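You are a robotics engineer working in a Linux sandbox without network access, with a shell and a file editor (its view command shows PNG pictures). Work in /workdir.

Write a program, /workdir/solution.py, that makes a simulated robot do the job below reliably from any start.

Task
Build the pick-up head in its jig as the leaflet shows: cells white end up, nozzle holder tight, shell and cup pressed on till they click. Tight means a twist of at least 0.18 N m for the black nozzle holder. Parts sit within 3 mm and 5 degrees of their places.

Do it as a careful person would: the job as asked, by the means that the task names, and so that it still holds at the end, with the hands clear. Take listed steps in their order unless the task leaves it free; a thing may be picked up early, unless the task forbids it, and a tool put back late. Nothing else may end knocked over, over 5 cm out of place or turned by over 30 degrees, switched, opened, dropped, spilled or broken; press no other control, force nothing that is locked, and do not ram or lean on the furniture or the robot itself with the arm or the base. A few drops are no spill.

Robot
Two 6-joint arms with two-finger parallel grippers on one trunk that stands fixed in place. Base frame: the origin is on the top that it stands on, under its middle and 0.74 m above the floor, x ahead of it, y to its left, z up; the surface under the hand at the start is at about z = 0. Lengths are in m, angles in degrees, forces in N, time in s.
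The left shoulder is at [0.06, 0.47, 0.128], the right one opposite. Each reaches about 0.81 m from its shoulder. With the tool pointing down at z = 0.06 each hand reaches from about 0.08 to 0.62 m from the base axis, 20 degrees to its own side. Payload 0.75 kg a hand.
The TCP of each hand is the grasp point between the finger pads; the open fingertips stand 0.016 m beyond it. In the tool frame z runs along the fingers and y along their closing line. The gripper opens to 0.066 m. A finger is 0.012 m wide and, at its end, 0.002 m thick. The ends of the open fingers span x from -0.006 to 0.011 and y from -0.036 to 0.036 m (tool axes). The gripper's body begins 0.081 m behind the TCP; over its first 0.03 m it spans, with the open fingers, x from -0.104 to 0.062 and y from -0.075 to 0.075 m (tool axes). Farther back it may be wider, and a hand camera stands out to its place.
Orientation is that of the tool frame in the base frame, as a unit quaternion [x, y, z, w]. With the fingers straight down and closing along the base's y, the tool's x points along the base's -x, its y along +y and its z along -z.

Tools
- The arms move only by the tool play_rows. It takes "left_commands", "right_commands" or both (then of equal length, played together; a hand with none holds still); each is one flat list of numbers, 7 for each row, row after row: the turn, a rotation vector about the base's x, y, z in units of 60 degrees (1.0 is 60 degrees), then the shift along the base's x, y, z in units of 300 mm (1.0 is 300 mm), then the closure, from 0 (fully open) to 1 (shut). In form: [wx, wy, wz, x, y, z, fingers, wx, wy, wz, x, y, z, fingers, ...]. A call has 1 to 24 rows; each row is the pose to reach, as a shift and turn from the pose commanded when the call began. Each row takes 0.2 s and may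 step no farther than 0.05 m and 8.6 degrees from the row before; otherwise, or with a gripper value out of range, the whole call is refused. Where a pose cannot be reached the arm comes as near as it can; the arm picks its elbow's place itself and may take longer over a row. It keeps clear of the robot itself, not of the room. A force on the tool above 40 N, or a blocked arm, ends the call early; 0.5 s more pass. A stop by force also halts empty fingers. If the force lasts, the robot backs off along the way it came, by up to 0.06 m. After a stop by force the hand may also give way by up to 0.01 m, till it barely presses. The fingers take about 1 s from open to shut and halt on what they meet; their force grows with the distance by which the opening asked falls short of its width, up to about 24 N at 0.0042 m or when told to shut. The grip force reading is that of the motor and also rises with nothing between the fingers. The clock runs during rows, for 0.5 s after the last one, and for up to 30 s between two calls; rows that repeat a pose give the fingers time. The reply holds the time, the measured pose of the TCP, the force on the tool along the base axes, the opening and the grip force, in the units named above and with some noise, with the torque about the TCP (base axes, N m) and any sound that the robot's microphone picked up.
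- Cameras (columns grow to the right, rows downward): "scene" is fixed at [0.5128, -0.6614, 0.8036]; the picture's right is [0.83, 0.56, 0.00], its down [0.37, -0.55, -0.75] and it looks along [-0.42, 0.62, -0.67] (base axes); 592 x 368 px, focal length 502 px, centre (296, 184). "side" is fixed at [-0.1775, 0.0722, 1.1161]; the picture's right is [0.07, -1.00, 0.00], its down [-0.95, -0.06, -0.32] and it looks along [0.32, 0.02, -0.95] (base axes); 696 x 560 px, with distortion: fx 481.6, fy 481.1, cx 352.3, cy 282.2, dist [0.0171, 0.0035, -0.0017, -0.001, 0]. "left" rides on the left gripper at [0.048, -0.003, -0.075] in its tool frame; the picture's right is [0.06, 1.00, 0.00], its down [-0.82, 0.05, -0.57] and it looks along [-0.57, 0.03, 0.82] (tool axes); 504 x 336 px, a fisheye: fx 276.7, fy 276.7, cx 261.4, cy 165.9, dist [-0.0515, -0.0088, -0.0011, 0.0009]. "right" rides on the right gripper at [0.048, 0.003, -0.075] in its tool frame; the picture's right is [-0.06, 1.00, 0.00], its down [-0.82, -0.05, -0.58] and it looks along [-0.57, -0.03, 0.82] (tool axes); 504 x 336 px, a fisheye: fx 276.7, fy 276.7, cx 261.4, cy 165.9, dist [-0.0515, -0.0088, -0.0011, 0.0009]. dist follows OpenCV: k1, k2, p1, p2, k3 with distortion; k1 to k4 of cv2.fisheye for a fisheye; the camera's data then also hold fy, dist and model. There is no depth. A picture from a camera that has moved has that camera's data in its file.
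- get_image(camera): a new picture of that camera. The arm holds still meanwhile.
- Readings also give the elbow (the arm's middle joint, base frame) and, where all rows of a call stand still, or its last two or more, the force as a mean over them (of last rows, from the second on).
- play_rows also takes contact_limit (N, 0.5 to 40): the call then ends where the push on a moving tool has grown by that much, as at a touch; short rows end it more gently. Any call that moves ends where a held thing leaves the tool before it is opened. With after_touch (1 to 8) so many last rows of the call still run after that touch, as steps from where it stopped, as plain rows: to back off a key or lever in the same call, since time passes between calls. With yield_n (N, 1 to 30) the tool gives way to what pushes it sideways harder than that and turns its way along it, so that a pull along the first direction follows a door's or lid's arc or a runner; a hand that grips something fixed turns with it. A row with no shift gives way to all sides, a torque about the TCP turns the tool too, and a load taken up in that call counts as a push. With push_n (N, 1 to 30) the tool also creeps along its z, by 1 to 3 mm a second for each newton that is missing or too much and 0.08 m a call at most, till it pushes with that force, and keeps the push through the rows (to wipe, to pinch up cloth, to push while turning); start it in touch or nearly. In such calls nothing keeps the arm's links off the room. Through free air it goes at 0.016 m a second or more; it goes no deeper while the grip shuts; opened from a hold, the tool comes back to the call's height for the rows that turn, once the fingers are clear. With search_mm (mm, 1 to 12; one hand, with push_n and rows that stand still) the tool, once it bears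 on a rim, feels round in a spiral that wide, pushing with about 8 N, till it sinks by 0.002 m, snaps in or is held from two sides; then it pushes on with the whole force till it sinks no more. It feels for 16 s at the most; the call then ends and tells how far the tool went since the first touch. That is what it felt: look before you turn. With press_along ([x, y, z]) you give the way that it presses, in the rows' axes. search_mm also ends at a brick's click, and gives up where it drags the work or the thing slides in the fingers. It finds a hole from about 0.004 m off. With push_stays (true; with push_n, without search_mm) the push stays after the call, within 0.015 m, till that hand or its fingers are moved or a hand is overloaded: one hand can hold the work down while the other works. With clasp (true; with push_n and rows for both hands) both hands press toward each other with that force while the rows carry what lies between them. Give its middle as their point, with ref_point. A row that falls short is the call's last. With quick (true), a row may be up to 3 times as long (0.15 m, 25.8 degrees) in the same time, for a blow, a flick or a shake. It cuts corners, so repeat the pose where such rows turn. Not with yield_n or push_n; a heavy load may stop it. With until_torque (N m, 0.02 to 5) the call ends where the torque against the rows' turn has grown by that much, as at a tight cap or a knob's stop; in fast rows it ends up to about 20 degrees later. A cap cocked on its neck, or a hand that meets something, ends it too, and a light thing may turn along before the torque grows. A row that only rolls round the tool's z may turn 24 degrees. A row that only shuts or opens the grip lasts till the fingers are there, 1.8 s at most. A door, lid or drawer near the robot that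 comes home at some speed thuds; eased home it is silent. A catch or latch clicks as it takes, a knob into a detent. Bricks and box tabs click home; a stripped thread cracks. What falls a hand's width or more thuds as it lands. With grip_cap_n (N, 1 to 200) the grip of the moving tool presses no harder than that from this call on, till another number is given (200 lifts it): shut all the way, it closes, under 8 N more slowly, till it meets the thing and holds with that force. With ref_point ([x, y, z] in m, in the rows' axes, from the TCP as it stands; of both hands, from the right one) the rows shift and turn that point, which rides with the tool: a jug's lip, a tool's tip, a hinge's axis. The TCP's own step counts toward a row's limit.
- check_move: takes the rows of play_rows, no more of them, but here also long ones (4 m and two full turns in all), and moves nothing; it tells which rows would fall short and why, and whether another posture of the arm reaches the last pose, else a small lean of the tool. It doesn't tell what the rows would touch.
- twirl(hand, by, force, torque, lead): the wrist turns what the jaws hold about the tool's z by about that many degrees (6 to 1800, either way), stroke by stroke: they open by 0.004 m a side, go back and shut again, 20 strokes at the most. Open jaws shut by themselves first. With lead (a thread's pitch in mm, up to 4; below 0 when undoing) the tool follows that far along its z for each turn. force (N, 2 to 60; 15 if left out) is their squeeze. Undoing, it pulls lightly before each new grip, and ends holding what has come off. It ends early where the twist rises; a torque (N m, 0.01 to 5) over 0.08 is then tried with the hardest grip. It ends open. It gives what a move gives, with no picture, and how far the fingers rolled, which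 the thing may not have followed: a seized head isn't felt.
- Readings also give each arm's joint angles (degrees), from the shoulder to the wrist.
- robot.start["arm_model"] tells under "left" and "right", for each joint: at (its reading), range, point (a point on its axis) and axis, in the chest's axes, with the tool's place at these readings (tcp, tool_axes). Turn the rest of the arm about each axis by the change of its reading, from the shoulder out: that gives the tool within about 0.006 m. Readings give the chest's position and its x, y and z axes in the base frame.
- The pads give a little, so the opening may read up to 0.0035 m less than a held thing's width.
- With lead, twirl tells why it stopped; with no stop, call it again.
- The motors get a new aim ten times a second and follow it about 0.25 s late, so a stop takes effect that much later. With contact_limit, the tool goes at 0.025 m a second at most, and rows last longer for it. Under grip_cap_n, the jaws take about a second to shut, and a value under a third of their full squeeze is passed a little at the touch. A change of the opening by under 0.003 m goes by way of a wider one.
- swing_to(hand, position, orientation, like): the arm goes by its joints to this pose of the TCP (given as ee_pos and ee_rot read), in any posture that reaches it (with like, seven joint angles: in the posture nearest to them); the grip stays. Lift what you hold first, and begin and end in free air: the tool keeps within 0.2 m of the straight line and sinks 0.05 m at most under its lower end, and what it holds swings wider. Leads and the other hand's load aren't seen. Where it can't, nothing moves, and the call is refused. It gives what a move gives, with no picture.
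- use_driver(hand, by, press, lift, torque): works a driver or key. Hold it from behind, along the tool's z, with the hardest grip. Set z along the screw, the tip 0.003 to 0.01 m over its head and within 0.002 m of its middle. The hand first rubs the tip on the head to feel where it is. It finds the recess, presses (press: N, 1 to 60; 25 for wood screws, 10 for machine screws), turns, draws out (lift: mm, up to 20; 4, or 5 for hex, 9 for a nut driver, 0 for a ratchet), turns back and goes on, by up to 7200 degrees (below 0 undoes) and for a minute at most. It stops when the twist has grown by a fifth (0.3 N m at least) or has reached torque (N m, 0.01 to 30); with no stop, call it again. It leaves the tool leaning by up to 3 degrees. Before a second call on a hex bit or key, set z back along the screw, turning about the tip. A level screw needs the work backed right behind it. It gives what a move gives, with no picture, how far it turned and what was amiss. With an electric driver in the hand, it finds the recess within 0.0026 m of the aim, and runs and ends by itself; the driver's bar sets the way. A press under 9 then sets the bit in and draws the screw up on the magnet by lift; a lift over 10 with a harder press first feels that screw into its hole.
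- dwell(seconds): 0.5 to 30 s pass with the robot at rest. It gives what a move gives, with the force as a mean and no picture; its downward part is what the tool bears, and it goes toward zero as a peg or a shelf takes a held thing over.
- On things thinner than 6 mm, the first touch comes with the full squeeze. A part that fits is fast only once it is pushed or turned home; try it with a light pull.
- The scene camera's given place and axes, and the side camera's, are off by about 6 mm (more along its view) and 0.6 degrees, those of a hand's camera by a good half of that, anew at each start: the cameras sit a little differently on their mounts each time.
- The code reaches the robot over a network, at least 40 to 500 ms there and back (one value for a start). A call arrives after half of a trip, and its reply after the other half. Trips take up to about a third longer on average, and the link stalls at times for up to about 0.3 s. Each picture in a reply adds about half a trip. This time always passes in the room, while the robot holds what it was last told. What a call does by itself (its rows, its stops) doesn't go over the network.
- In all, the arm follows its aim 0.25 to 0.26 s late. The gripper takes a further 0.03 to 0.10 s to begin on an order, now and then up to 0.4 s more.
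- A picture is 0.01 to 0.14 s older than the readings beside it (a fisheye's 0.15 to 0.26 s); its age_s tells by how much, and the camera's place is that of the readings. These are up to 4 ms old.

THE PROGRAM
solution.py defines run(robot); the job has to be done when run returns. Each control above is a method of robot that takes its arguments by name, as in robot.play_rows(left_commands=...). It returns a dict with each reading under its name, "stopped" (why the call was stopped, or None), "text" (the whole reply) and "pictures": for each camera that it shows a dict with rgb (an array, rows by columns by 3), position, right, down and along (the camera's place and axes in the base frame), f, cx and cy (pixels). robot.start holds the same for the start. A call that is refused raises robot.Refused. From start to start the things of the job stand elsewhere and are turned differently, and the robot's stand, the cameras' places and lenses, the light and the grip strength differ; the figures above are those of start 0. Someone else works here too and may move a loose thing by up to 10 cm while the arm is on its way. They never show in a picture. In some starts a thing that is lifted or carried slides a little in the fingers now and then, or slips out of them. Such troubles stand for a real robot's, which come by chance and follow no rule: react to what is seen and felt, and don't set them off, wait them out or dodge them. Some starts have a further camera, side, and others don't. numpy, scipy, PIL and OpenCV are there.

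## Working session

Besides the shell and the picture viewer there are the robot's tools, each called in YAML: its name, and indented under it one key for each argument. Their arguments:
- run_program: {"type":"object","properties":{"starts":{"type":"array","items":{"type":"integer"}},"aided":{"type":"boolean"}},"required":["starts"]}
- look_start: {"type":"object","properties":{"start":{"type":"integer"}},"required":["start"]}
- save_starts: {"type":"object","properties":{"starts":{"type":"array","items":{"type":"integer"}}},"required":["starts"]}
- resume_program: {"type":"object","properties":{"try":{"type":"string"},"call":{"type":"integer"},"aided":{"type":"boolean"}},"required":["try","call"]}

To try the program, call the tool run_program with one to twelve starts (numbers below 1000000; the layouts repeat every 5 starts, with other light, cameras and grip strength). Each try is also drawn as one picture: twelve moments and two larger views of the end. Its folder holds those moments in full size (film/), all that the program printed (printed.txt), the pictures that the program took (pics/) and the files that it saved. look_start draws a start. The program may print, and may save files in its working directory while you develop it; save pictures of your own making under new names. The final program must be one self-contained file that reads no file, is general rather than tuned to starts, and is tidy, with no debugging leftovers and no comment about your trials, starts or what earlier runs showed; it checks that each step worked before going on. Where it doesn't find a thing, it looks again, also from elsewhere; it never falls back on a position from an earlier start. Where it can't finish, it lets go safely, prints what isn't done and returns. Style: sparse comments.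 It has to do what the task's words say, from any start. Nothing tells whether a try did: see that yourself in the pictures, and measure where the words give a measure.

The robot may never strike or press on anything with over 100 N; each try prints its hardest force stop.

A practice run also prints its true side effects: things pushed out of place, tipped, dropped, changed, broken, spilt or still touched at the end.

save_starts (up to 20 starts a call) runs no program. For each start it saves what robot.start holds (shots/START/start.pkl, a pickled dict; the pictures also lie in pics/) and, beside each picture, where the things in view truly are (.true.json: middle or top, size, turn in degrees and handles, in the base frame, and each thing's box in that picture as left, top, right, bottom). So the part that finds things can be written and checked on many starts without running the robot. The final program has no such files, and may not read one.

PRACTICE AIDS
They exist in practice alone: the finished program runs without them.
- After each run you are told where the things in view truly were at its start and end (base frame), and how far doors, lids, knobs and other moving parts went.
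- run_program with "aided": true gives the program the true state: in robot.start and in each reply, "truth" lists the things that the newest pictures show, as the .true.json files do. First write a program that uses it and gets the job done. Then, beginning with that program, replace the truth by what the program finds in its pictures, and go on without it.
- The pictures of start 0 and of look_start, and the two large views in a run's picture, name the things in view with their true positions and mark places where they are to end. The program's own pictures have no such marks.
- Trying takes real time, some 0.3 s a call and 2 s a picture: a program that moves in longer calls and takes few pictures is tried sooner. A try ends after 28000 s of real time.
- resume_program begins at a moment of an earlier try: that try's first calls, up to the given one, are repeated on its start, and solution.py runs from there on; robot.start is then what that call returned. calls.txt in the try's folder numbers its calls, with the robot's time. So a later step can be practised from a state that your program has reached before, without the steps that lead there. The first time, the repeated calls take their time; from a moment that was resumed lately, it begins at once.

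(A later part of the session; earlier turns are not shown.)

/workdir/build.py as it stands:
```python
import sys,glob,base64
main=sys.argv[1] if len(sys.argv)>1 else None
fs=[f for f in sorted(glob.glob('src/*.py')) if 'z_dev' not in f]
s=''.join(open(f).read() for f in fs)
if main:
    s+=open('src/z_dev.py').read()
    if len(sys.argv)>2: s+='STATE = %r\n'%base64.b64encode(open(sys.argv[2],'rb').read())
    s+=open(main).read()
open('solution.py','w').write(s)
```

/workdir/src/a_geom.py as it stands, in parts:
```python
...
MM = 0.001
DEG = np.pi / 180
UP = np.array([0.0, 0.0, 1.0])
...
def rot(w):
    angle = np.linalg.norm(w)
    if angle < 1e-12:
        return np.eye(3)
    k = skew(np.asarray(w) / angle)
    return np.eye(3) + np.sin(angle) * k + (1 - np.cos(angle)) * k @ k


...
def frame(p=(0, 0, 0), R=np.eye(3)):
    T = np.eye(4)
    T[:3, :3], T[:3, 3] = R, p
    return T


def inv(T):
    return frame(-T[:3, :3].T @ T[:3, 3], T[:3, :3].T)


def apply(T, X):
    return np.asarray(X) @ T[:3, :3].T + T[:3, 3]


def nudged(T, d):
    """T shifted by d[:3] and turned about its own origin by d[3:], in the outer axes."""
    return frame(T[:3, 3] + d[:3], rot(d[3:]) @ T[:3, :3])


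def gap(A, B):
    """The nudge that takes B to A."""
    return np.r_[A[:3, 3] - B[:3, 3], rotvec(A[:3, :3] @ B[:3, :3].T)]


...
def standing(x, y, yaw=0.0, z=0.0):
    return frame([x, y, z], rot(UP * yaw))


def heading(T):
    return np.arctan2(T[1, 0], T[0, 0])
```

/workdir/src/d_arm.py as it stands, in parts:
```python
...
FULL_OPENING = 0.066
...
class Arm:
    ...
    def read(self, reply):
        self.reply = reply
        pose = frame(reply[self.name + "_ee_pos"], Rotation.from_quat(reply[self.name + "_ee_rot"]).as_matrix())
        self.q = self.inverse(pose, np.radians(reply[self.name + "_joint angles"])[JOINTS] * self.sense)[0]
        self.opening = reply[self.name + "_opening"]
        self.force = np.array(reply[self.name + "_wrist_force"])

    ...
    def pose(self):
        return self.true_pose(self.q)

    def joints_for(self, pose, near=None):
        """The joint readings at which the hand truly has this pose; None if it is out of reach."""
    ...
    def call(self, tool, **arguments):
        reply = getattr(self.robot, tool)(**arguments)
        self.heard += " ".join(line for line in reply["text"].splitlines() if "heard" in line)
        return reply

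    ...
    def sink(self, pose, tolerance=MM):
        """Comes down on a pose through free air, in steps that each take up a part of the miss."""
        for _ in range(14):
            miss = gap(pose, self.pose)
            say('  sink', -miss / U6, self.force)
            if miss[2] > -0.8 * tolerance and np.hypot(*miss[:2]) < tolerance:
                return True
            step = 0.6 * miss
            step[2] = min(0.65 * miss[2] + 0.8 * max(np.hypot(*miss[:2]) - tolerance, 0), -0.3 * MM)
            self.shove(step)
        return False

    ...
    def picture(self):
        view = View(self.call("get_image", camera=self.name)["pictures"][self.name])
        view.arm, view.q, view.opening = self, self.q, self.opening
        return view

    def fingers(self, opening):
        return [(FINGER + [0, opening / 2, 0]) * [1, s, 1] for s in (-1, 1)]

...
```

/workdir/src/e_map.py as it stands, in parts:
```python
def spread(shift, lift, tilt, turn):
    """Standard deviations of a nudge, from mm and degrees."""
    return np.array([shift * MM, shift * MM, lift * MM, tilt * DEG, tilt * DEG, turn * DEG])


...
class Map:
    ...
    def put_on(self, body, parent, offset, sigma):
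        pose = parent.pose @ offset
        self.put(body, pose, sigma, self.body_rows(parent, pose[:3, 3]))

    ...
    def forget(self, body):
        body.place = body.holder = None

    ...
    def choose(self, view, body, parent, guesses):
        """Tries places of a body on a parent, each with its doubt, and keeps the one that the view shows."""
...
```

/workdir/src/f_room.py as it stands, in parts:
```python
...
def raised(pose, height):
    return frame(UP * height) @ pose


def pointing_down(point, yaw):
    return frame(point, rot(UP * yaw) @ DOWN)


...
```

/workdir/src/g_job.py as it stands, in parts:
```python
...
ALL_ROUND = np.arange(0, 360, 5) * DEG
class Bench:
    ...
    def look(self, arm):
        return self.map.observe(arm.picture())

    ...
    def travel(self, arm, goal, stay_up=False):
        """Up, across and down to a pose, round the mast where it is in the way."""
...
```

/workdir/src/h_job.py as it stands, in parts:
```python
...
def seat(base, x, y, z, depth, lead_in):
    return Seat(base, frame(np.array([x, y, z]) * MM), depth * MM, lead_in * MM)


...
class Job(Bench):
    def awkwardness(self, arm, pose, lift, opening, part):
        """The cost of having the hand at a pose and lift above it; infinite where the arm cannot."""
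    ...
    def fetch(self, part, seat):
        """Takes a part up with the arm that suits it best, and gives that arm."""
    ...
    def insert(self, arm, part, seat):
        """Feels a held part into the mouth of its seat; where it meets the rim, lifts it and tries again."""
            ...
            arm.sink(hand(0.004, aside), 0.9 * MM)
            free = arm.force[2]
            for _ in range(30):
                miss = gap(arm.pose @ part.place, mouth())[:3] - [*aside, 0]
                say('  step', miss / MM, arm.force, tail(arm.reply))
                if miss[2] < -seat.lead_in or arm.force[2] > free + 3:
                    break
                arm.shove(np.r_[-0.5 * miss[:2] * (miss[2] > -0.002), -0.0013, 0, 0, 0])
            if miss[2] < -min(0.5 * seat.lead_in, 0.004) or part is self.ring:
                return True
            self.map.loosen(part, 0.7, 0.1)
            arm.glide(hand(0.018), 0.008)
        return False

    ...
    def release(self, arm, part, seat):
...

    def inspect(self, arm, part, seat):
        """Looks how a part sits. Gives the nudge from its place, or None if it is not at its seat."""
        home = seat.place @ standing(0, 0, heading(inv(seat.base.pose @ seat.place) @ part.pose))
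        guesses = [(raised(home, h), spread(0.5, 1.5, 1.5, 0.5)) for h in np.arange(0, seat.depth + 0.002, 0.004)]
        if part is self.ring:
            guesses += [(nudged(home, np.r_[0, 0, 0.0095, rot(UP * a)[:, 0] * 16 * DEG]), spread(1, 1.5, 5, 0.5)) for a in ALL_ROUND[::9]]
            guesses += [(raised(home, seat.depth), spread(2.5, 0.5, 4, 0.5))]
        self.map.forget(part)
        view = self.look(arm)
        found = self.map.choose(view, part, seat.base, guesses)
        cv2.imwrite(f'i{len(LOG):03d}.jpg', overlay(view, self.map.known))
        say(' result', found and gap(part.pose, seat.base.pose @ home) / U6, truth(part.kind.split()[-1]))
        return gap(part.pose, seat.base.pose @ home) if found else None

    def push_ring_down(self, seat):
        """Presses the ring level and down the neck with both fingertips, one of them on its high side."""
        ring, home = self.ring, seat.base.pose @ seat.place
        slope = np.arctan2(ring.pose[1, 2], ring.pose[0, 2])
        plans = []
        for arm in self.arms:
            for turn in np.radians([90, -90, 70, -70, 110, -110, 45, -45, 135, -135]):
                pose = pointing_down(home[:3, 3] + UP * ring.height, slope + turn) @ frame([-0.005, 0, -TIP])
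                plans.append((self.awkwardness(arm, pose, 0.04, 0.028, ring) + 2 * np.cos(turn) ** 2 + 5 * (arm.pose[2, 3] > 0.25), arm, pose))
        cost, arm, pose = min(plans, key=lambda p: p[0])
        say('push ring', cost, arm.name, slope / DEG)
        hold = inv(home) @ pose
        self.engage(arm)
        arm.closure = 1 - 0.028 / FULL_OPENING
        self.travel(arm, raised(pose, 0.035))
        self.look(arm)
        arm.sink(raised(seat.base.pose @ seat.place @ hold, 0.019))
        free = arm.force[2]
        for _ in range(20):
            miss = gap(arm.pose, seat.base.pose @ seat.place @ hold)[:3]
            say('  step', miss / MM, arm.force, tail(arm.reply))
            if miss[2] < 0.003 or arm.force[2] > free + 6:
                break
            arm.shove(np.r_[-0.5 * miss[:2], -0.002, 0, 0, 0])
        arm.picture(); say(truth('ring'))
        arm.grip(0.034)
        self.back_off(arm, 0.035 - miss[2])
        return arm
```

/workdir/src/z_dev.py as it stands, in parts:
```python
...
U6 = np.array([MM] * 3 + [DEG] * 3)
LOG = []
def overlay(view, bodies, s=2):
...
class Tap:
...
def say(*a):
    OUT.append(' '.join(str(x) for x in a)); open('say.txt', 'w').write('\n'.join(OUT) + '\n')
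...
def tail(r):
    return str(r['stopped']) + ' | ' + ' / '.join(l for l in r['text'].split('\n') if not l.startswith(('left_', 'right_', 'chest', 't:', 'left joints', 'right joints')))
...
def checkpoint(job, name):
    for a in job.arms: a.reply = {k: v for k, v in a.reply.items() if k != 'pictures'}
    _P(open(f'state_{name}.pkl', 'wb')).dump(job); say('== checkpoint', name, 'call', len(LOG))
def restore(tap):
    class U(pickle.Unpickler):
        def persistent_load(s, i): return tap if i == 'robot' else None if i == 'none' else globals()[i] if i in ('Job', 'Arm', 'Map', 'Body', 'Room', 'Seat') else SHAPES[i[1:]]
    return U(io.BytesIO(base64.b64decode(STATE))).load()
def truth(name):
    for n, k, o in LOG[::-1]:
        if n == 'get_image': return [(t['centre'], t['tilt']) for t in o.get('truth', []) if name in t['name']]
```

View /workdir/v/a.png

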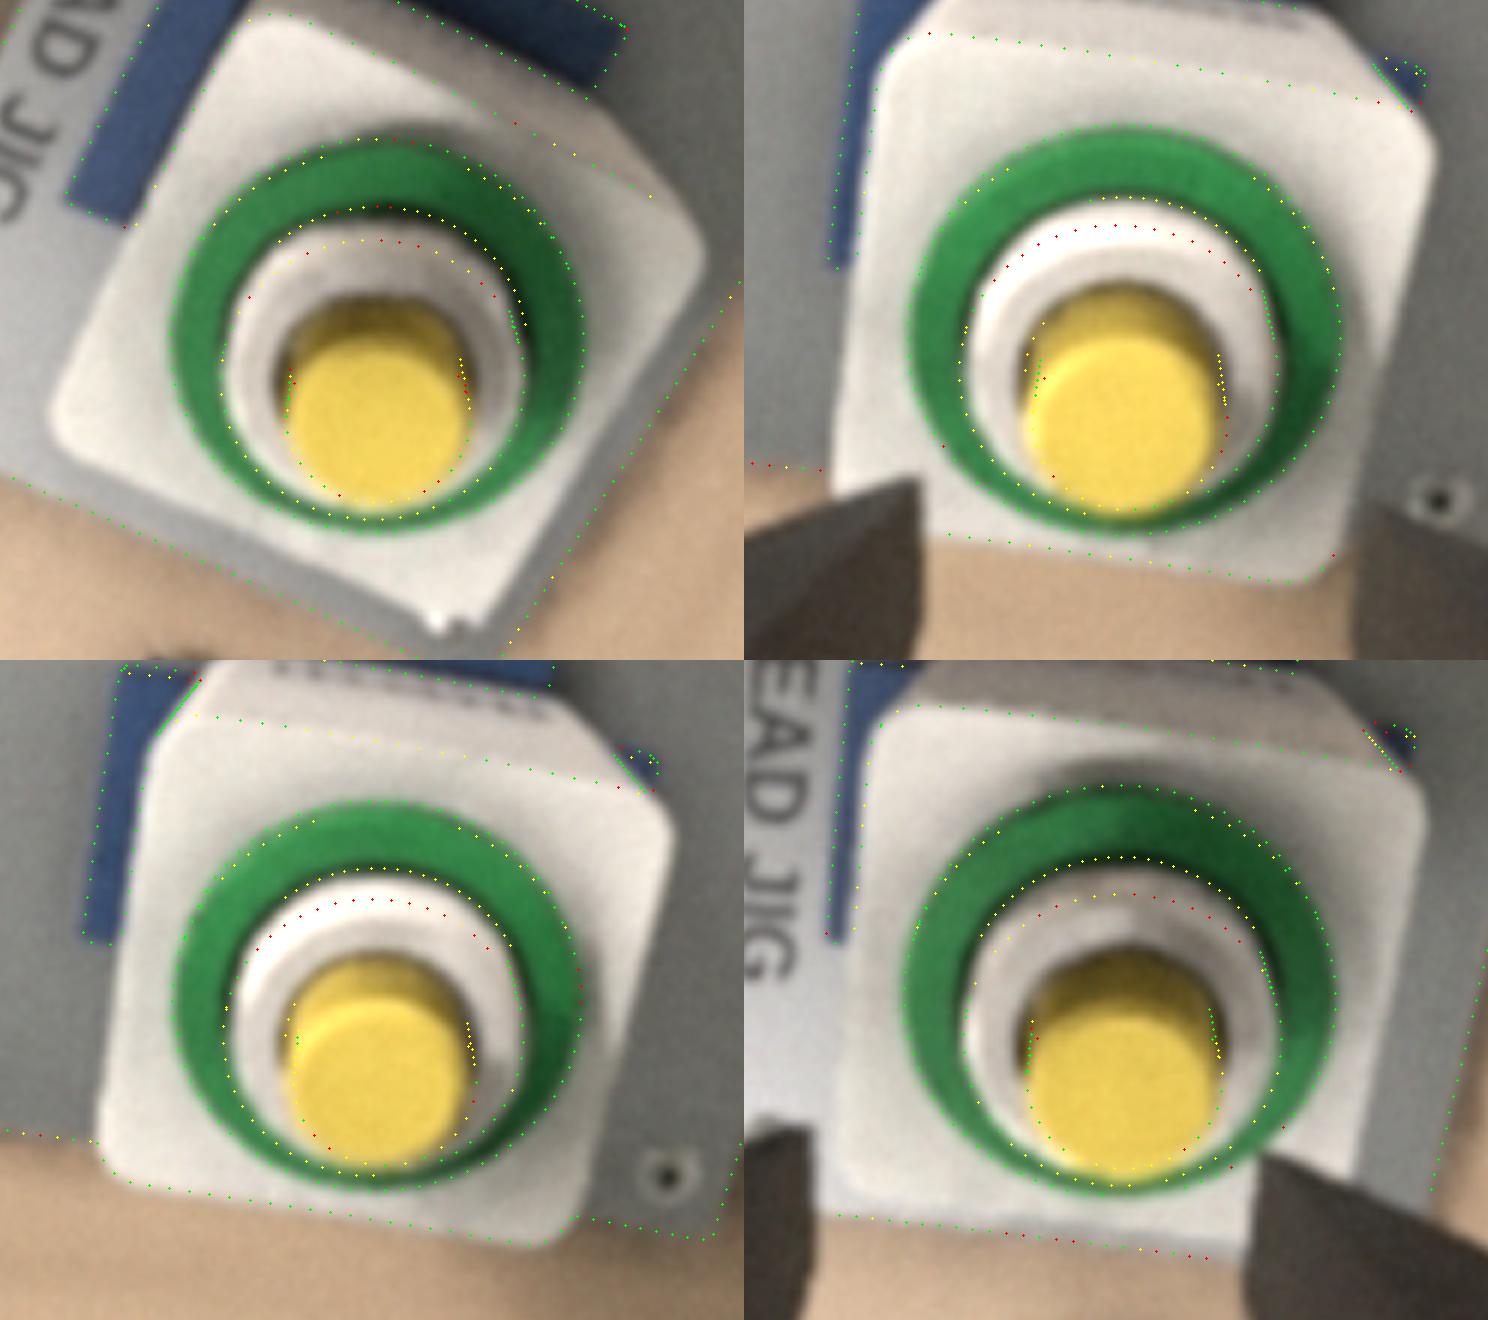

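```bash
cd /workdir; python3 - <<'E'
s=open('src/d_arm.py').read()
s=s.replace('''        for _ in range(14):
            miss = gap(pose, self.pose)
''','''        for _ in range(14):
            miss = gap(pose, self.pose)
            if self.force[2] > 8:
                break
''')
open('src/d_arm.py','w').write(s)
s=open('src/h_job.py').read()
s=s.replace("if miss[2] < -min(0.5 * seat.lead_in, 0.004) or part is self.ring:","if miss[2] < -min(0.5 * seat.lead_in, 0.004) or part in (self.ring, self.holder):")
a=s.index('    def inspect('); b=s.index('    def push_ring_down')
s=s[:a]+'''    def vantage(self, arm, point):
        """Brings a hand to where its camera looks at a point aslant, between the open fingers."""
        poses = [pointing_down(point + UP * 0.045, yaw) @ frame([0.05, 0, 0]) for yaw in ALL_ROUND[::3]]
        costs = [self.awkwardness(arm, pose, 0.01, FULL_OPENING, None) + abs(gap(pose, arm.pose)[5]) for pose in poses]
        arm.closure = 0.0
        self.travel(arm, poses[np.argmin(costs)])

    def inspect(self, arm, part, seat):
        """Looks how a part sits. Gives the nudge from its place, or None if it is not at its seat."""
        home = seat.place @ standing(0, 0, heading(inv(seat.base.pose @ seat.place) @ part.pose))
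        guesses = [(raised(home, h), spread(0.3, 1.0, 0.5, 0.5)) for h in np.arange(0, seat.depth + 0.002, 0.003)]
        if part is self.ring:
            guesses += [(nudged(home, np.r_[0, 0, 0.0095, rot(UP * a)[:, 0] * 17 * DEG]), spread(0.7, 0.7, 4, 0.5)) for a in ALL_ROUND[::9]]
            guesses += [(raised(home, seat.depth), spread(2.5, 0.5, 3, 0.5))]
        self.vantage(arm, apply(seat.base.pose @ home, UP * part.height))
        self.map.forget(part)
        view = self.look(arm)
        found = self.map.choose(view, part, seat.base, guesses)
        cv2.imwrite(f'i{len(LOG):03d}.jpg', overlay(view, self.map.known))
        say(' result', found and gap(part.pose, seat.base.pose @ home) / U6, truth(part.kind.split()[-1]))
        return gap(part.pose, seat.base.pose @ home) if found else None

    def grip_upright(self, arm, part, height):
        """Brings the open fingers round a part with the wrist's axis on the part's own."""
        holds = [pointing_down(UP * height, yaw) for yaw in ALL_ROUND[::3]]
        costs = [self.awkwardness(arm, part.pose @ hold, 0.04, 0.045, part) for hold in holds]
        rolls = [np.inf if cost == np.inf else abs(arm.joints_for(part.pose @ hold)[5]) for cost, hold in zip(costs, holds)]
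        hold = holds[np.argmin(np.add(costs, rolls))]
        say('upright', min(costs), heading(part.pose @ hold) / DEG + 180)
        arm.closure = 1 - 0.048 / FULL_OPENING
        self.travel(arm, raised(part.pose @ hold, 0.035))
        self.look(arm)
        arm.sink(raised(part.pose @ hold, 0.01), 1.5 * MM)
        self.look(arm)
        arm.sink(part.pose @ hold, 0.8 * MM)

'''+s[b:]
open('src/h_job.py','w').write(s)
E
cat > x_hold.py <<'E'
def run(robot):
    tap = Tap(robot)
    try:
        job = restore(tap); shell = job.shell; arm = job.arms[0]
        job.map.put_on(job.plate, job.jig, frame(UP * 0.008), spread(0.3, 0.1, 0.03, 0.5))
        job.map.put_on(shell, job.plate, frame(UP * 0.0122), spread(0.1, 0.2, 0.05, 0.2))
        job.map.put_on(job.filter, shell, frame(UP * 0.056), spread(0.2, 0.3, 0.3, 0.2))
        job.inspect(arm, job.ring, seat(shell, 0, 0, 56.1, 14, 3))
        part, s = job.holder, seat(shell, 0, 0, 61, 9, 5)
        arm = job.fetch(part, s); arm.heard = ''
        say(job.insert(arm, part, s))
        arm.picture(); say(truth(part.kind))
        job.release(arm, part, s)
        job.inspect(arm, part, s)
        job.grip_upright(arm, part, 0.0225)
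        checkpoint(job, 'twirl')
        for k in range(4):
            r = arm.call('twirl', hand=arm.name, by=360, lead=2.0, torque=0.25); arm.read(r)
            say('twirl', r['t'], arm.pose[:3, 3] / MM, arm.q / DEG, arm.opening, arm.force, tail(r))
            arm.picture(); say([t for t in LOG[-1][2]['truth'] if 'nozzle' in t['name'] or 'shell' in t['name']])
    finally: pickle.dump((robot.start, LOG), open('log.pkl', 'wb'))
E
python3 build.py x_hold.py runs/024_start0/state_holder.pkl; grep -n "107\b" runs/024_start0/calls.txt; sed -n 306,310p runs/024_start0/calls.txt; head -3 runs/024_start0/calls.txt
```

```text
64:64 107.0 s play_rows
65:65 107.2 s get_image
107:107 170.3 s play_rows
306 445.6 s play_rows
307 447.9 s play_rows
308 450.0 s play_rows
309 456.2 s play_rows
310 456.4 s get_image
1 1.1 s play_rows
2 3.4 s play_rows
3 5.1 s play_rows
```

```bash
cd /workdir && ls && wc -l src/*.py && cat build.py && cat x_hold.py 2>/dev/null || cat src/x_hold.py
```

```text
ba.pkl
ba.py
ba0.pkl
build.py
cam.py
errm.py
explore.py
fing.py
jigba.py
kin.py
lst.py
mont.py
pics
plot.py
replay.py
runs
shots
solution.py
src
start0
t1.py
t2.py
t3.py
t4.py
t5.py
t6.py
t7.py
t8.py
t9.py
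v
x_all.py
x_cell.py
x_hold.py
x_id.py
x_lib.py
x_ring.py
x_survey.py
   79 src/a_geom.py
  109 src/b_shapes.py
  167 src/c_view.py
  205 src/d_arm.py
  287 src/e_map.py
   95 src/f_room.py
  138 src/g_job.py
  276 src/h_job.py
   55 src/z_dev.py
 1411 total
import sys,glob,base64
main=sys.argv[1] if len(sys.argv)>1 else None
fs=[f for f in sorted(glob.glob('src/*.py')) if 'z_dev' not in f]
s=''.join(open(f).read() for f in fs)
if main:
    s+=open('src/z_dev.py').read()
    if len(sys.argv)>2: s+='STATE = %r\n'%base64.b64encode(open(sys.argv[2],'rb').read())
    s+=open(main).read()
open('solution.py','w').write(s)
def run(robot):
    tap = Tap(robot)
    try:
        job = restore(tap); shell = job.shell; arm = job.arms[0]
        job.map.put_on(job.plate, job.jig, frame(UP * 0.008), spread(0.3, 0.1, 0.03, 0.5))
        job.map.put_on(shell, job.plate, frame(UP * 0.0122), spread(0.1, 0.2, 0.05, 0.2))
        job.map.put_on(job.filter, shell, frame(UP * 0.056), spread(0.2, 0.3, 0.3, 0.2))
        job.inspect(arm, job.ring, seat(shell, 0, 0, 56.1, 14, 3))
        part, s = job.holder, seat(shell, 0, 0, 61, 9, 5)
        arm = job.fetch(part, s); arm.heard = ''
        say(job.insert(arm, part, s))
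        arm.picture(); say(truth(part.kind))
        job.release(arm, part, s)
        job.inspect(arm, part, s)
        job.grip_upright(arm, part, 0.0225)
        checkpoint(job, 'twirl')
        for k in range(4):
            r = arm.call('twirl', hand=arm.name, by=360, lead=2.0, torque=0.25); arm.read(r)
            say('twirl', r['t'], arm.pose[:3, 3] / MM, arm.q / DEG, arm.opening, arm.force, tail(r))
            arm.picture(); say([t for t in LOG[-1][2]['truth'] if 'nozzle' in t['name'] or 'shell' in t['name']])
    finally: pickle.dump((robot.start, LOG), open('log.pkl', 'wb'))
```

```bash
cd /workdir && cat src/a_geom.py src/b_shapes.py src/d_arm.py
```

```text
"""Builds the pick-up head: cells, pump, shell, filter, seal ring, nozzle holder and cup.

The parts are tracked as solid models in the hand cameras. Every picture refines a map of the
parts and a model of how far each hand truly is from its readings.
"""
from collections import namedtuple

import cv2
import numpy as np
from scipy.spatial.transform import Rotation

MM = 0.001
DEG = np.pi / 180
UP = np.array([0.0, 0.0, 1.0])


def skew(v):
    return np.array([[0, -v[2], v[1]], [v[2], 0, -v[0]], [-v[1], v[0], 0]])


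def rot(w):
    angle = np.linalg.norm(w)
    if angle < 1e-12:
        return np.eye(3)
    k = skew(np.asarray(w) / angle)
    return np.eye(3) + np.sin(angle) * k + (1 - np.cos(angle)) * k @ k


def rotvec(R):
    return Rotation.from_matrix(R).as_rotvec()


def unit(v):
    return v / (np.linalg.norm(v, axis=-1, keepdims=True) + 1e-12)


def wrap(angle, period=2 * np.pi):
    return (angle + period / 2) % period - period / 2


def frame(p=(0, 0, 0), R=np.eye(3)):
    T = np.eye(4)
    T[:3, :3], T[:3, 3] = R, p
    return T


def inv(T):
    return frame(-T[:3, :3].T @ T[:3, 3], T[:3, :3].T)


def apply(T, X):
    return np.asarray(X) @ T[:3, :3].T + T[:3, 3]


def nudged(T, d):
    """T shifted by d[:3] and turned about its own origin by d[3:], in the outer axes."""
    return frame(T[:3, 3] + d[:3], rot(d[3:]) @ T[:3, :3])


def gap(A, B):
    """The nudge that takes B to A."""
    return np.r_[A[:3, 3] - B[:3, 3], rotvec(A[:3, :3] @ B[:3, :3].T)]


def lever(r):
    """Maps a nudge to the nudge that it gives a point r away."""
    M = np.eye(6)
    M[:3, 3:] = -skew(r)
    return M


def standing(x, y, yaw=0.0, z=0.0):
    return frame([x, y, z], rot(UP * yaw))


def heading(T):
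    return np.arctan2(T[1, 0], T[0, 0])


# Colours under the light that gives the table its colour here.
COLOURS = dict(table=(168, 138, 112), steel=(112, 109, 105), grey=(122, 119, 116), blue=(40, 60, 96),
               hole=(14, 13, 13), white=(178, 171, 165), purple=(78, 38, 118), black=(36, 34, 31),
               yellow=(172, 147, 52), green=(45, 115, 60), red=(140, 47, 30), brass=(150, 108, 28),
               mirror=(70, 70, 75), bore=(50, 46, 42))
MATERIALS = list(COLOURS)


def tone(rgb):
    """Log brightness and two log colour ratios."""
    v = np.log(np.asarray(rgb, np.float32) + 10)
    return np.stack([v.mean(-1), v[..., 0] - v[..., 1], v[..., 2] - v[..., 1]], -1)


PLAIN_TABLE = tone((165, 138, 115))
TABLE, WHITE, MIRROR = (MATERIALS.index(m) for m in ("table", "white", "mirror"))
TONES = tone(list(COLOURS.values()))
SPREADS = np.c_[np.full(len(TONES), 0.4), np.repeat(0.06 + 0.17 * np.hypot(*TONES[:, 1:].T)[:, None], 2, 1)]
SPREADS[[MATERIALS.index(m) for m in ("steel", "bore")], 0] = 0.6
SPREADS[[MATERIALS.index(m) for m in ("hole", "black", "bore")], 1:] = 0.12
SPREADS[TABLE] = 0.5, 0.075, 0.075
SPREADS[MIRROR] = 1.5, 1, 1


class Solid:
    """An upright prism or cone with a rounded rectangle for its section; sizes are given in mm."""

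    def __init__(self, material, z0, z1, r, r_top=None, half=(0, 0), at=(0, 0), bore=0, sunk=False):
        self.material = MATERIALS.index(material)
        self.z0, self.z1, self.r = z0 * MM, z1 * MM, r * MM
        self.slope = 0.0 if r_top is None else (r_top - r) / (z1 - z0)
        self.half, self.at = np.array(half) * MM, np.array(at) * MM
        self.bore, self.flat = bore * MM, z1 - z0 < 0.3
        self.rims = (self.z1,) if self.flat or sunk else (self.z1, self.z0)
        a = np.linspace(0, 2 * np.pi, 24 if r else 4, endpoint=False)
        n = np.c_[np.cos(a), np.sin(a)]
        self.normals = np.vstack([np.c_[n, np.full(len(n), -self.slope)], UP, -UP])
        self.limits = np.r_[n @ self.at + abs(n) @ self.half + self.r - self.slope * self.z0, self.z1, -self.z0]
        self.middle = np.r_[self.at, (self.z0 + self.z1) / 2]
        self.reach = np.hypot(np.hypot(*self.half) + max(self.r, self.radius(self.z1)), (self.z1 - self.z0) / 2)

    def radius(self, z):
        return self.r + self.slope * (z - self.z0)

    def distance(self, X):
        side = np.linalg.norm((abs(X[..., :2] - self.at) - self.half).clip(0), axis=-1) - self.radius(X[..., 2].clip(self.z0, self.z1))
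        end = np.maximum(self.z0 - X[..., 2], X[..., 2] - self.z1)
        return np.hypot(side.clip(0), end.clip(0)) + np.maximum(side, end).clip(None, 0)

    def cast(self, eye, rays):
        """Distance along each ray to this solid, and whether it meets an end face."""
        depth, on_end = np.full(len(rays), np.inf), np.zeros(len(rays), bool)
        to = self.middle - eye
        near = np.flatnonzero(to @ to - (rays @ to) ** 2 < self.reach ** 2 * 1.05)
        if len(near):
            rate = rays[near] @ self.normals.T
            t = (self.limits - self.normals @ eye) / np.where(abs(rate) < 1e-9, 1e-9, rate)
            enter, leave = np.where(rate < -1e-9, t, -np.inf), np.where(rate < -1e-9, np.inf, t).min(1)
            first = enter.max(1)
            inside = [np.hypot(*(eye + rays[near] * t[:, None])[:, :2].T) < self.bore for t in (first, leave.clip(-9, 9))]
            depth[near] = np.where((first < leave) & (first > 0) & ~(inside[0] & inside[1]), first, np.inf)
            on_end[near] = enter.argmax(1) >= len(self.normals) - 2
        return depth, on_end

    def edges(self, eye, step):
        """Points and tangents along the rims and along the outline seen from the eye."""
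        signs = np.array([[1, 1], [-1, 1], [-1, -1], [1, -1]])
        spine, normal = [], []
        arcs = int(self.radius(self.middle[2]) * np.pi / 2 / step + 0.7)
        for k in range(4):
            a, b = signs[k - 1] * self.half, signs[k] * self.half
            count = int(np.linalg.norm(b - a) / step)
            spine += [a + (b - a) * ((np.arange(count) + 0.5) / max(count, 1))[:, None], np.tile(b, (arcs, 1))]
            normal += [np.full(count, k), k + (np.arange(arcs) + 0.5) / max(arcs, 1)]
        spine, a = np.vstack(spine) + self.at, np.concatenate(normal) * np.pi / 2
        n = np.c_[np.cos(a), np.sin(a)]
        rims = [(self.radius(z), z) for z in self.rims] + [(self.bore, z) for z in self.rims if self.bore]
        points = [np.c_[spine + n * r, np.full(len(n), z)] for r, z in rims]
        tangents = [np.c_[-n[:, 1], n[:, 0], 0 * a]] * len(rims)
        count = int((self.z1 - self.z0) / step)
        if count:
            a = (np.arange(180) + 0.5) * 2 * DEG
            n = np.c_[np.cos(a), np.sin(a)]
            spine = self.at + np.sign(n) * self.half
            facing = ((eye[:2] - spine) * n).sum(1) > self.radius(eye[2])
            z = self.z0 + (self.z1 - self.z0) * (np.arange(count) + 0.5) / count
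            for i in np.flatnonzero(facing != np.roll(facing, 1)):
                points.append(np.c_[spine[i] + n[i] * self.radius(z)[:, None], z])
                tangents.append(np.tile(unit(np.r_[n[i] * self.slope, 1]), (count, 1)))
        return np.vstack(points), np.vstack(tangents)


SHAPES = {
    "jig": [Solid("steel", 0, 8, 0, half=(49.6, 59.6), sunk=True)]
    + [Solid("blue", 8, 16.2, 0, half=(4.85, 17.9), at=(s * 28.45, 0)) for s in (-1, 1)]
    + [Solid("blue", 8, 16.2, 0, half=(17.9, 4.85), at=(0, s * 28.45)) for s in (-1, 1)],
    "end plate": [Solid("grey", 0, 13, 4.5, half=(18.5, 18.5), sunk=True), Solid("grey", 13, 19.2, 0, half=(20.2, 20.2), sunk=True),
                  Solid("hole", 19.2, 19.25, 7.26, at=(9.6, 9.5)), Solid("hole", 19.2, 19.25, 7.26, at=(9.6, -9.5)),
                  Solid("hole", 19.2, 19.25, 8.0, at=(-9.4, 0))],
    "rack": [Solid("blue", 0, 13, 0, half=(90, 19.9))],
    "rest": [Solid("blue", 0, 4, 27), Solid("blue", 4, 12, 14), Solid("blue", 12, 16, 9)],
    "cell": [Solid("purple", 0, 39.5, 7.1), Solid("white", 39.5, 49.2, 7.1)],
    "pump": [Solid("mirror", 0, 26.6, 7.7), Solid("black", 26.6, 46, 7.7), Solid("black", 46, 52, 2.5)],
    "shell": [Solid("white", 0, 56.1, 4.5, half=(18.4, 18.4)), Solid("white", 56.1, 70, 12.3), Solid("bore", 70, 70.05, 7.2)],
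    "filter": [Solid("yellow", 0, 24, 7)],
    "seal ring": [Solid("green", 0, 5, 17.8, bore=12.8)],
    "nozzle holder": [Solid("black", 0, 22, 16.2), Solid("black", 22, 44.2, 8.6, 7.2), Solid("brass", 44.2, 51, 3.3)],
    "cup": [Solid("red", 0, 9.2, 7.1), Solid("red", 9.2, 18, 7.1, 8.4)],
}


DOWN = np.diag([-1.0, 1.0, -1.0])
JOINTS = [0, 1, 3, 4, 5, 6]
FRICTION = np.array([0.18, 0.53, 0.4, 0.08, 0.19, 0.1]) * DEG
STIFFNESS = np.array([300, 300, 300, 40, 40, 40])
FULL_OPENING = 0.066
TIP = 0.0165
# The left finger's outline in tool axes, from its pad: outer edge, end, inner edge, then the linkage behind.
FINGER = np.array([[18.7, 21.6, -30], [9.7, 0.2, 16.8], [-0.4, -0.1, 16.1], [-21, 5.7, -40],
                   [-27, 7, -55], [-30, 60, -60], [24, 40, -52], [27, 25, -38]]) * MM


class Trouble(Exception):
    pass


class Arm:
    """Moves one arm by its joints, and keeps the model of where its hand truly is."""

    def __init__(self, robot, name):
        self.robot, self.name = robot, name
        model, chest = robot.start["arm_model"][name], np.array(robot.start["chest position"])
        self.points = np.array(model["point"])[JOINTS] + chest
        self.shoulder = self.points[1]
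        self.side = np.sign(self.shoulder[1])
        # The right arm counts some joints the other way round.
        self.sense = np.array([self.side, 1, 1, self.side, 1, self.side])
        self.home = np.radians(model["at"])[JOINTS] * self.sense
        self.limits = np.radians(model["range"])[JOINTS]
        self.axes = unit(np.array(model["axis"])[JOINTS]) * self.sense[:, None]
        self.tool = frame(model["tcp"] + chest, Rotation.from_matrix(np.array(model["tool_axes"]).T).as_matrix())
        self.offsets, self.shift, self.slack = np.zeros(6), np.zeros(3), np.zeros(6)
        self.closure, self.load = 0.0, None
        self.read(robot.start)
        self.aim, self.heard = self.forward(self.q)[0], ""
        camera = inv(self.aim) @ View(robot.start["pictures"][name]).pose
        self.mount = frame([0.048, -0.003 * self.side, -0.075], camera[:3, :3])

    def read(self, reply):
        self.reply = reply
        pose = frame(reply[self.name + "_ee_pos"], Rotation.from_quat(reply[self.name + "_ee_rot"]).as_matrix())
        self.q = self.inverse(pose, np.radians(reply[self.name + "_joint angles"])[JOINTS] * self.sense)[0]
        self.opening = reply[self.name + "_opening"]
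        self.force = np.array(reply[self.name + "_wrist_force"])

    def forward(self, q):
        T, points, axes = np.eye(4), [], []
        for angle, point, axis in zip(q - self.home, self.points, self.axes):
            points.append(apply(T, point)), axes.append(T[:3, :3] @ axis)
            R = rot(axis * angle)
            T = T @ frame(point - R @ point, R)
        T = T @ self.tool
        return T, np.vstack([np.cross(axes, T[:3, 3] - np.array(points)).T, np.transpose(axes)])

    def inverse(self, pose, q):
        for _ in range(30):
            T, J = self.forward(q)
            miss = gap(pose, T)
            if abs(miss).max() < 1e-6:
                break
            step = np.linalg.solve(J.T @ J + 1e-6 * np.eye(6), J.T @ miss)
            q = q + step * min(1, 0.5 / abs(step).max())
        return q, abs(miss).max() < 1e-4

    def true_pose(self, q):
        return nudged(self.forward(q + self.offsets)[0], self.slack + np.r_[self.shift, 0, 0, 0])

    @property
    def pose(self):
        return self.true_pose(self.q)

    def joints_for(self, pose, near=None):
        """The joint readings at which the hand truly has this pose; None if it is out of reach."""
        if near is None:
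            away = pose[:3, 3] - self.shoulder
            swing = -np.arctan2(away[1], away[0])
            near = np.array([swing, 0.2, 1.8, 0, 1.2, wrap(swing + heading(pose) + np.pi)])
        q, found = self.inverse(nudged(pose, -self.slack - np.r_[self.shift, 0, 0, 0]), near + self.offsets)
        q = q - self.offsets
        inside = (q > self.limits[:, 0] + 3 * DEG).all() and (q < self.limits[:, 1] - 3 * DEG).all()
        return q if found and inside and q[2] > 22 * DEG else None

    def line(self, start, end, step):
        """Joint readings along a straight line between two sets of them."""
        a, b = self.forward(start)[0], self.forward(end)[0]
        count = int(max(np.linalg.norm(b[:3, 3] - a[:3, 3]) / step, abs(end - start)[[0, 3, 4, 5]].max() / (6 * DEG),
                        abs((end - start) @ [1, 0, 0, 0, 0, -1]) / (7 * DEG))) + 1
        path = []
        for t in np.arange(1, count + 1) / count:
            q = start + t * (end - start)
            path.append(self.inverse(frame(a[:3, 3] + t * (b - a)[:3, 3], self.forward(q)[0][:3, :3]), q)[0])
        return path

    def call(self, tool, **arguments):
        reply = getattr(self.robot, tool)(**arguments)
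        self.heard += " ".join(line for line in reply["text"].splitlines() if "heard" in line)
        return reply

    def play(self, aims, **options):
        """Sends poses, as the readings would give them, for the motors to aim at."""
        rows = [np.r_[d[3:] / (60 * DEG), d[:3] / 0.3, self.closure] for d in (gap(T, self.aim) for T in aims)]
        self.read(self.call("play_rows", **{self.name + "_commands": np.ravel(rows).tolist()}, **options))
        self.aim = self.forward(self.q)[0] if self.reply["stopped"] else aims[-1]
        return not self.reply["stopped"]

    def follow(self, path, trust=0.0):
        """Goes through these joint readings, with each aim led by what the joint's friction takes.

        In free air, the share `trust` of the miss at the end is put down to an error in the aim.
        """
        aim, last, way, goal = self.inverse(self.aim, self.q)[0], self.q, np.zeros(6), path[-1]
        while path:
            aims = [self.aim]
            while path and len(aims) < 20 and np.linalg.norm(gap(aims[-1], aims[0])[3:]) < 150 * DEG:
                q = path.pop(0)
                moving = abs(q - last) > 0.1 * DEG
                way, last = np.where(moving, np.sign(q - last), way), np.where(moving, q, last)
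                aim = np.where(way != 0, q + way * FRICTION, aim)
                before = aims[-1]
                d = gap(self.forward(aim)[0], before)
                parts = int(max(np.linalg.norm(d[:3]) / 0.048, np.linalg.norm(d[3:]) / (8.4 * DEG))) + 1
                aims += [nudged(before, d * k / parts) for k in range(1, parts + 1)]
            if not self.play(aims[1:] + aims[-1:]):
                raise Trouble(f"the {self.name} arm was {self.reply['stopped']}")
        self.aim = self.forward(aim + trust * (self.q - goal).clip(-DEG, DEG))[0]

    def reach(self, pose, near):
        q = self.joints_for(pose, near)
        if q is None:
            raise Trouble(f"the {self.name} arm cannot reach {pose[:3, 3].round(3)}")
        return q

    def glide(self, pose, step=0.03):
        self.follow(self.line(self.q, self.reach(pose, self.q), step))

    def shove(self, d):
        """Nudges the aim. Small steps one way are followed far better than a move there and back."""
        count = max(2, int(np.linalg.norm(d[:3]) / 0.005) + 1)
        if not self.play([nudged(self.aim, d * min(k / count, 1)) for k in range(1, count + 2)]):
            raise Trouble(f"the {self.name} arm was {self.reply['stopped']}")

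    def sink(self, pose, tolerance=MM):
        """Comes down on a pose through free air, in steps that each take up a part of the miss."""
        for _ in range(14):
            miss = gap(pose, self.pose)
            if self.force[2] > 8:
                break
            say('  sink', -miss / U6, self.force)
            if miss[2] > -0.8 * tolerance and np.hypot(*miss[:2]) < tolerance:
                return True
            step = 0.6 * miss
            step[2] = min(0.65 * miss[2] + 0.8 * max(np.hypot(*miss[:2]) - tolerance, 0), -0.3 * MM)
            self.shove(step)
        return False

    def lean_on(self, point, force):
        """Makes the soft joints press straight down on a point with about this much more force."""
        T, J = self.forward(self.q + self.offsets)
        q = self.inverse(self.aim, self.q)[0] - force * (lever(point - T[:3, 3]) @ J)[2] / STIFFNESS
        self.play([self.forward(q)[0]] * 2)

    def grip(self, opening, force=200):
        self.closure = float(np.clip(1 - opening / FULL_OPENING, 0, 1))
        self.play([self.aim] * 3, grip_cap_n=force)

    def picture(self):
        view = View(self.call("get_image", camera=self.name)["pictures"][self.name])
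        view.arm, view.q, view.opening = self, self.q, self.opening
        return view

    def fingers(self, opening):
        return [(FINGER + [0, opening / 2, 0]) * [1, s, 1] for s in (-1, 1)]

    def mask_fingers(self, view):
        mask = np.zeros_like(view.clear)
        for corners in self.fingers(view.opening):
            X = np.linspace(corners, np.roll(corners, -1, 0), 6).transpose(1, 0, 2).reshape(-1, 3)
            cv2.fillPoly(mask, [view.pixels(apply(inv(self.mount), X)).round().astype(np.int32)], 1)
        mask[300:] = mask[170:, :100] = mask[170:, 420:] = 1
        view.clear[cv2.dilate(mask, np.ones((7, 7))) > 0] = 0

    def calibrate(self, views):
        """Finds how the camera sits on the hand from where the fingers' edges show."""
        nominal, d = self.mount, np.zeros(6)
        prior = np.diag(np.r_[4 * MM, 4 * MM, 6 * MM, np.full(3, 0.4 * DEG)] ** -2.0) * 4
        spans = [(0, np.linspace(0.3, 0.95, 14)), (1, np.linspace(0.2, 0.8, 6)), (2, np.linspace(0.04, 0.7, 16))]
        for width in (22, 14, 8, 5, 3, 2, 2):
            A, b = prior.copy(), -prior @ d
            for view in views:
                view.pose = nudged(nominal, d)
                X, t = (np.vstack(part) for part in zip(*[
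                    (c[i] + (c[i + 1] - c[i]) * along[:, None], np.tile((c[i + 1] - c[i]) * s, (len(along), 1)))
                    for s, c in zip((-1, 1), self.fingers(view.opening)) for i, along in spans]))
                uv, n = view.normals(X, unit(t))
                s = np.arange(-width - 1, width + 1.01, 0.25)
                shade = view.sample(view.smooth, uv[:, None] + s[:, None] * n[:, None]).mean(-1)
                rise = (shade[:, 4:] - shade[:, :-4]) * (shade[:, :-4] < 110)
                weight = (rise - 0.7 * rise.max(1, keepdims=True)).clip(0) * (abs(s[2:-2] - s[2:-2][rise.argmax(1), None]) < 1.3)
                miss = weight @ s[2:-2] / (weight.sum(1) + 1e-9)
                weight = (rise.max(1) > 8) / (1 + (miss / (width / 4)) ** 2) * 2 / width
                J = -view.slopes(X, n, view.pose[:3, 3])
                A, b = A + J.T @ (J * weight[:, None]), b + J.T @ (weight * miss)
            d = d + np.linalg.solve(A, b)
        self.mount = nudged(nominal, d)
```

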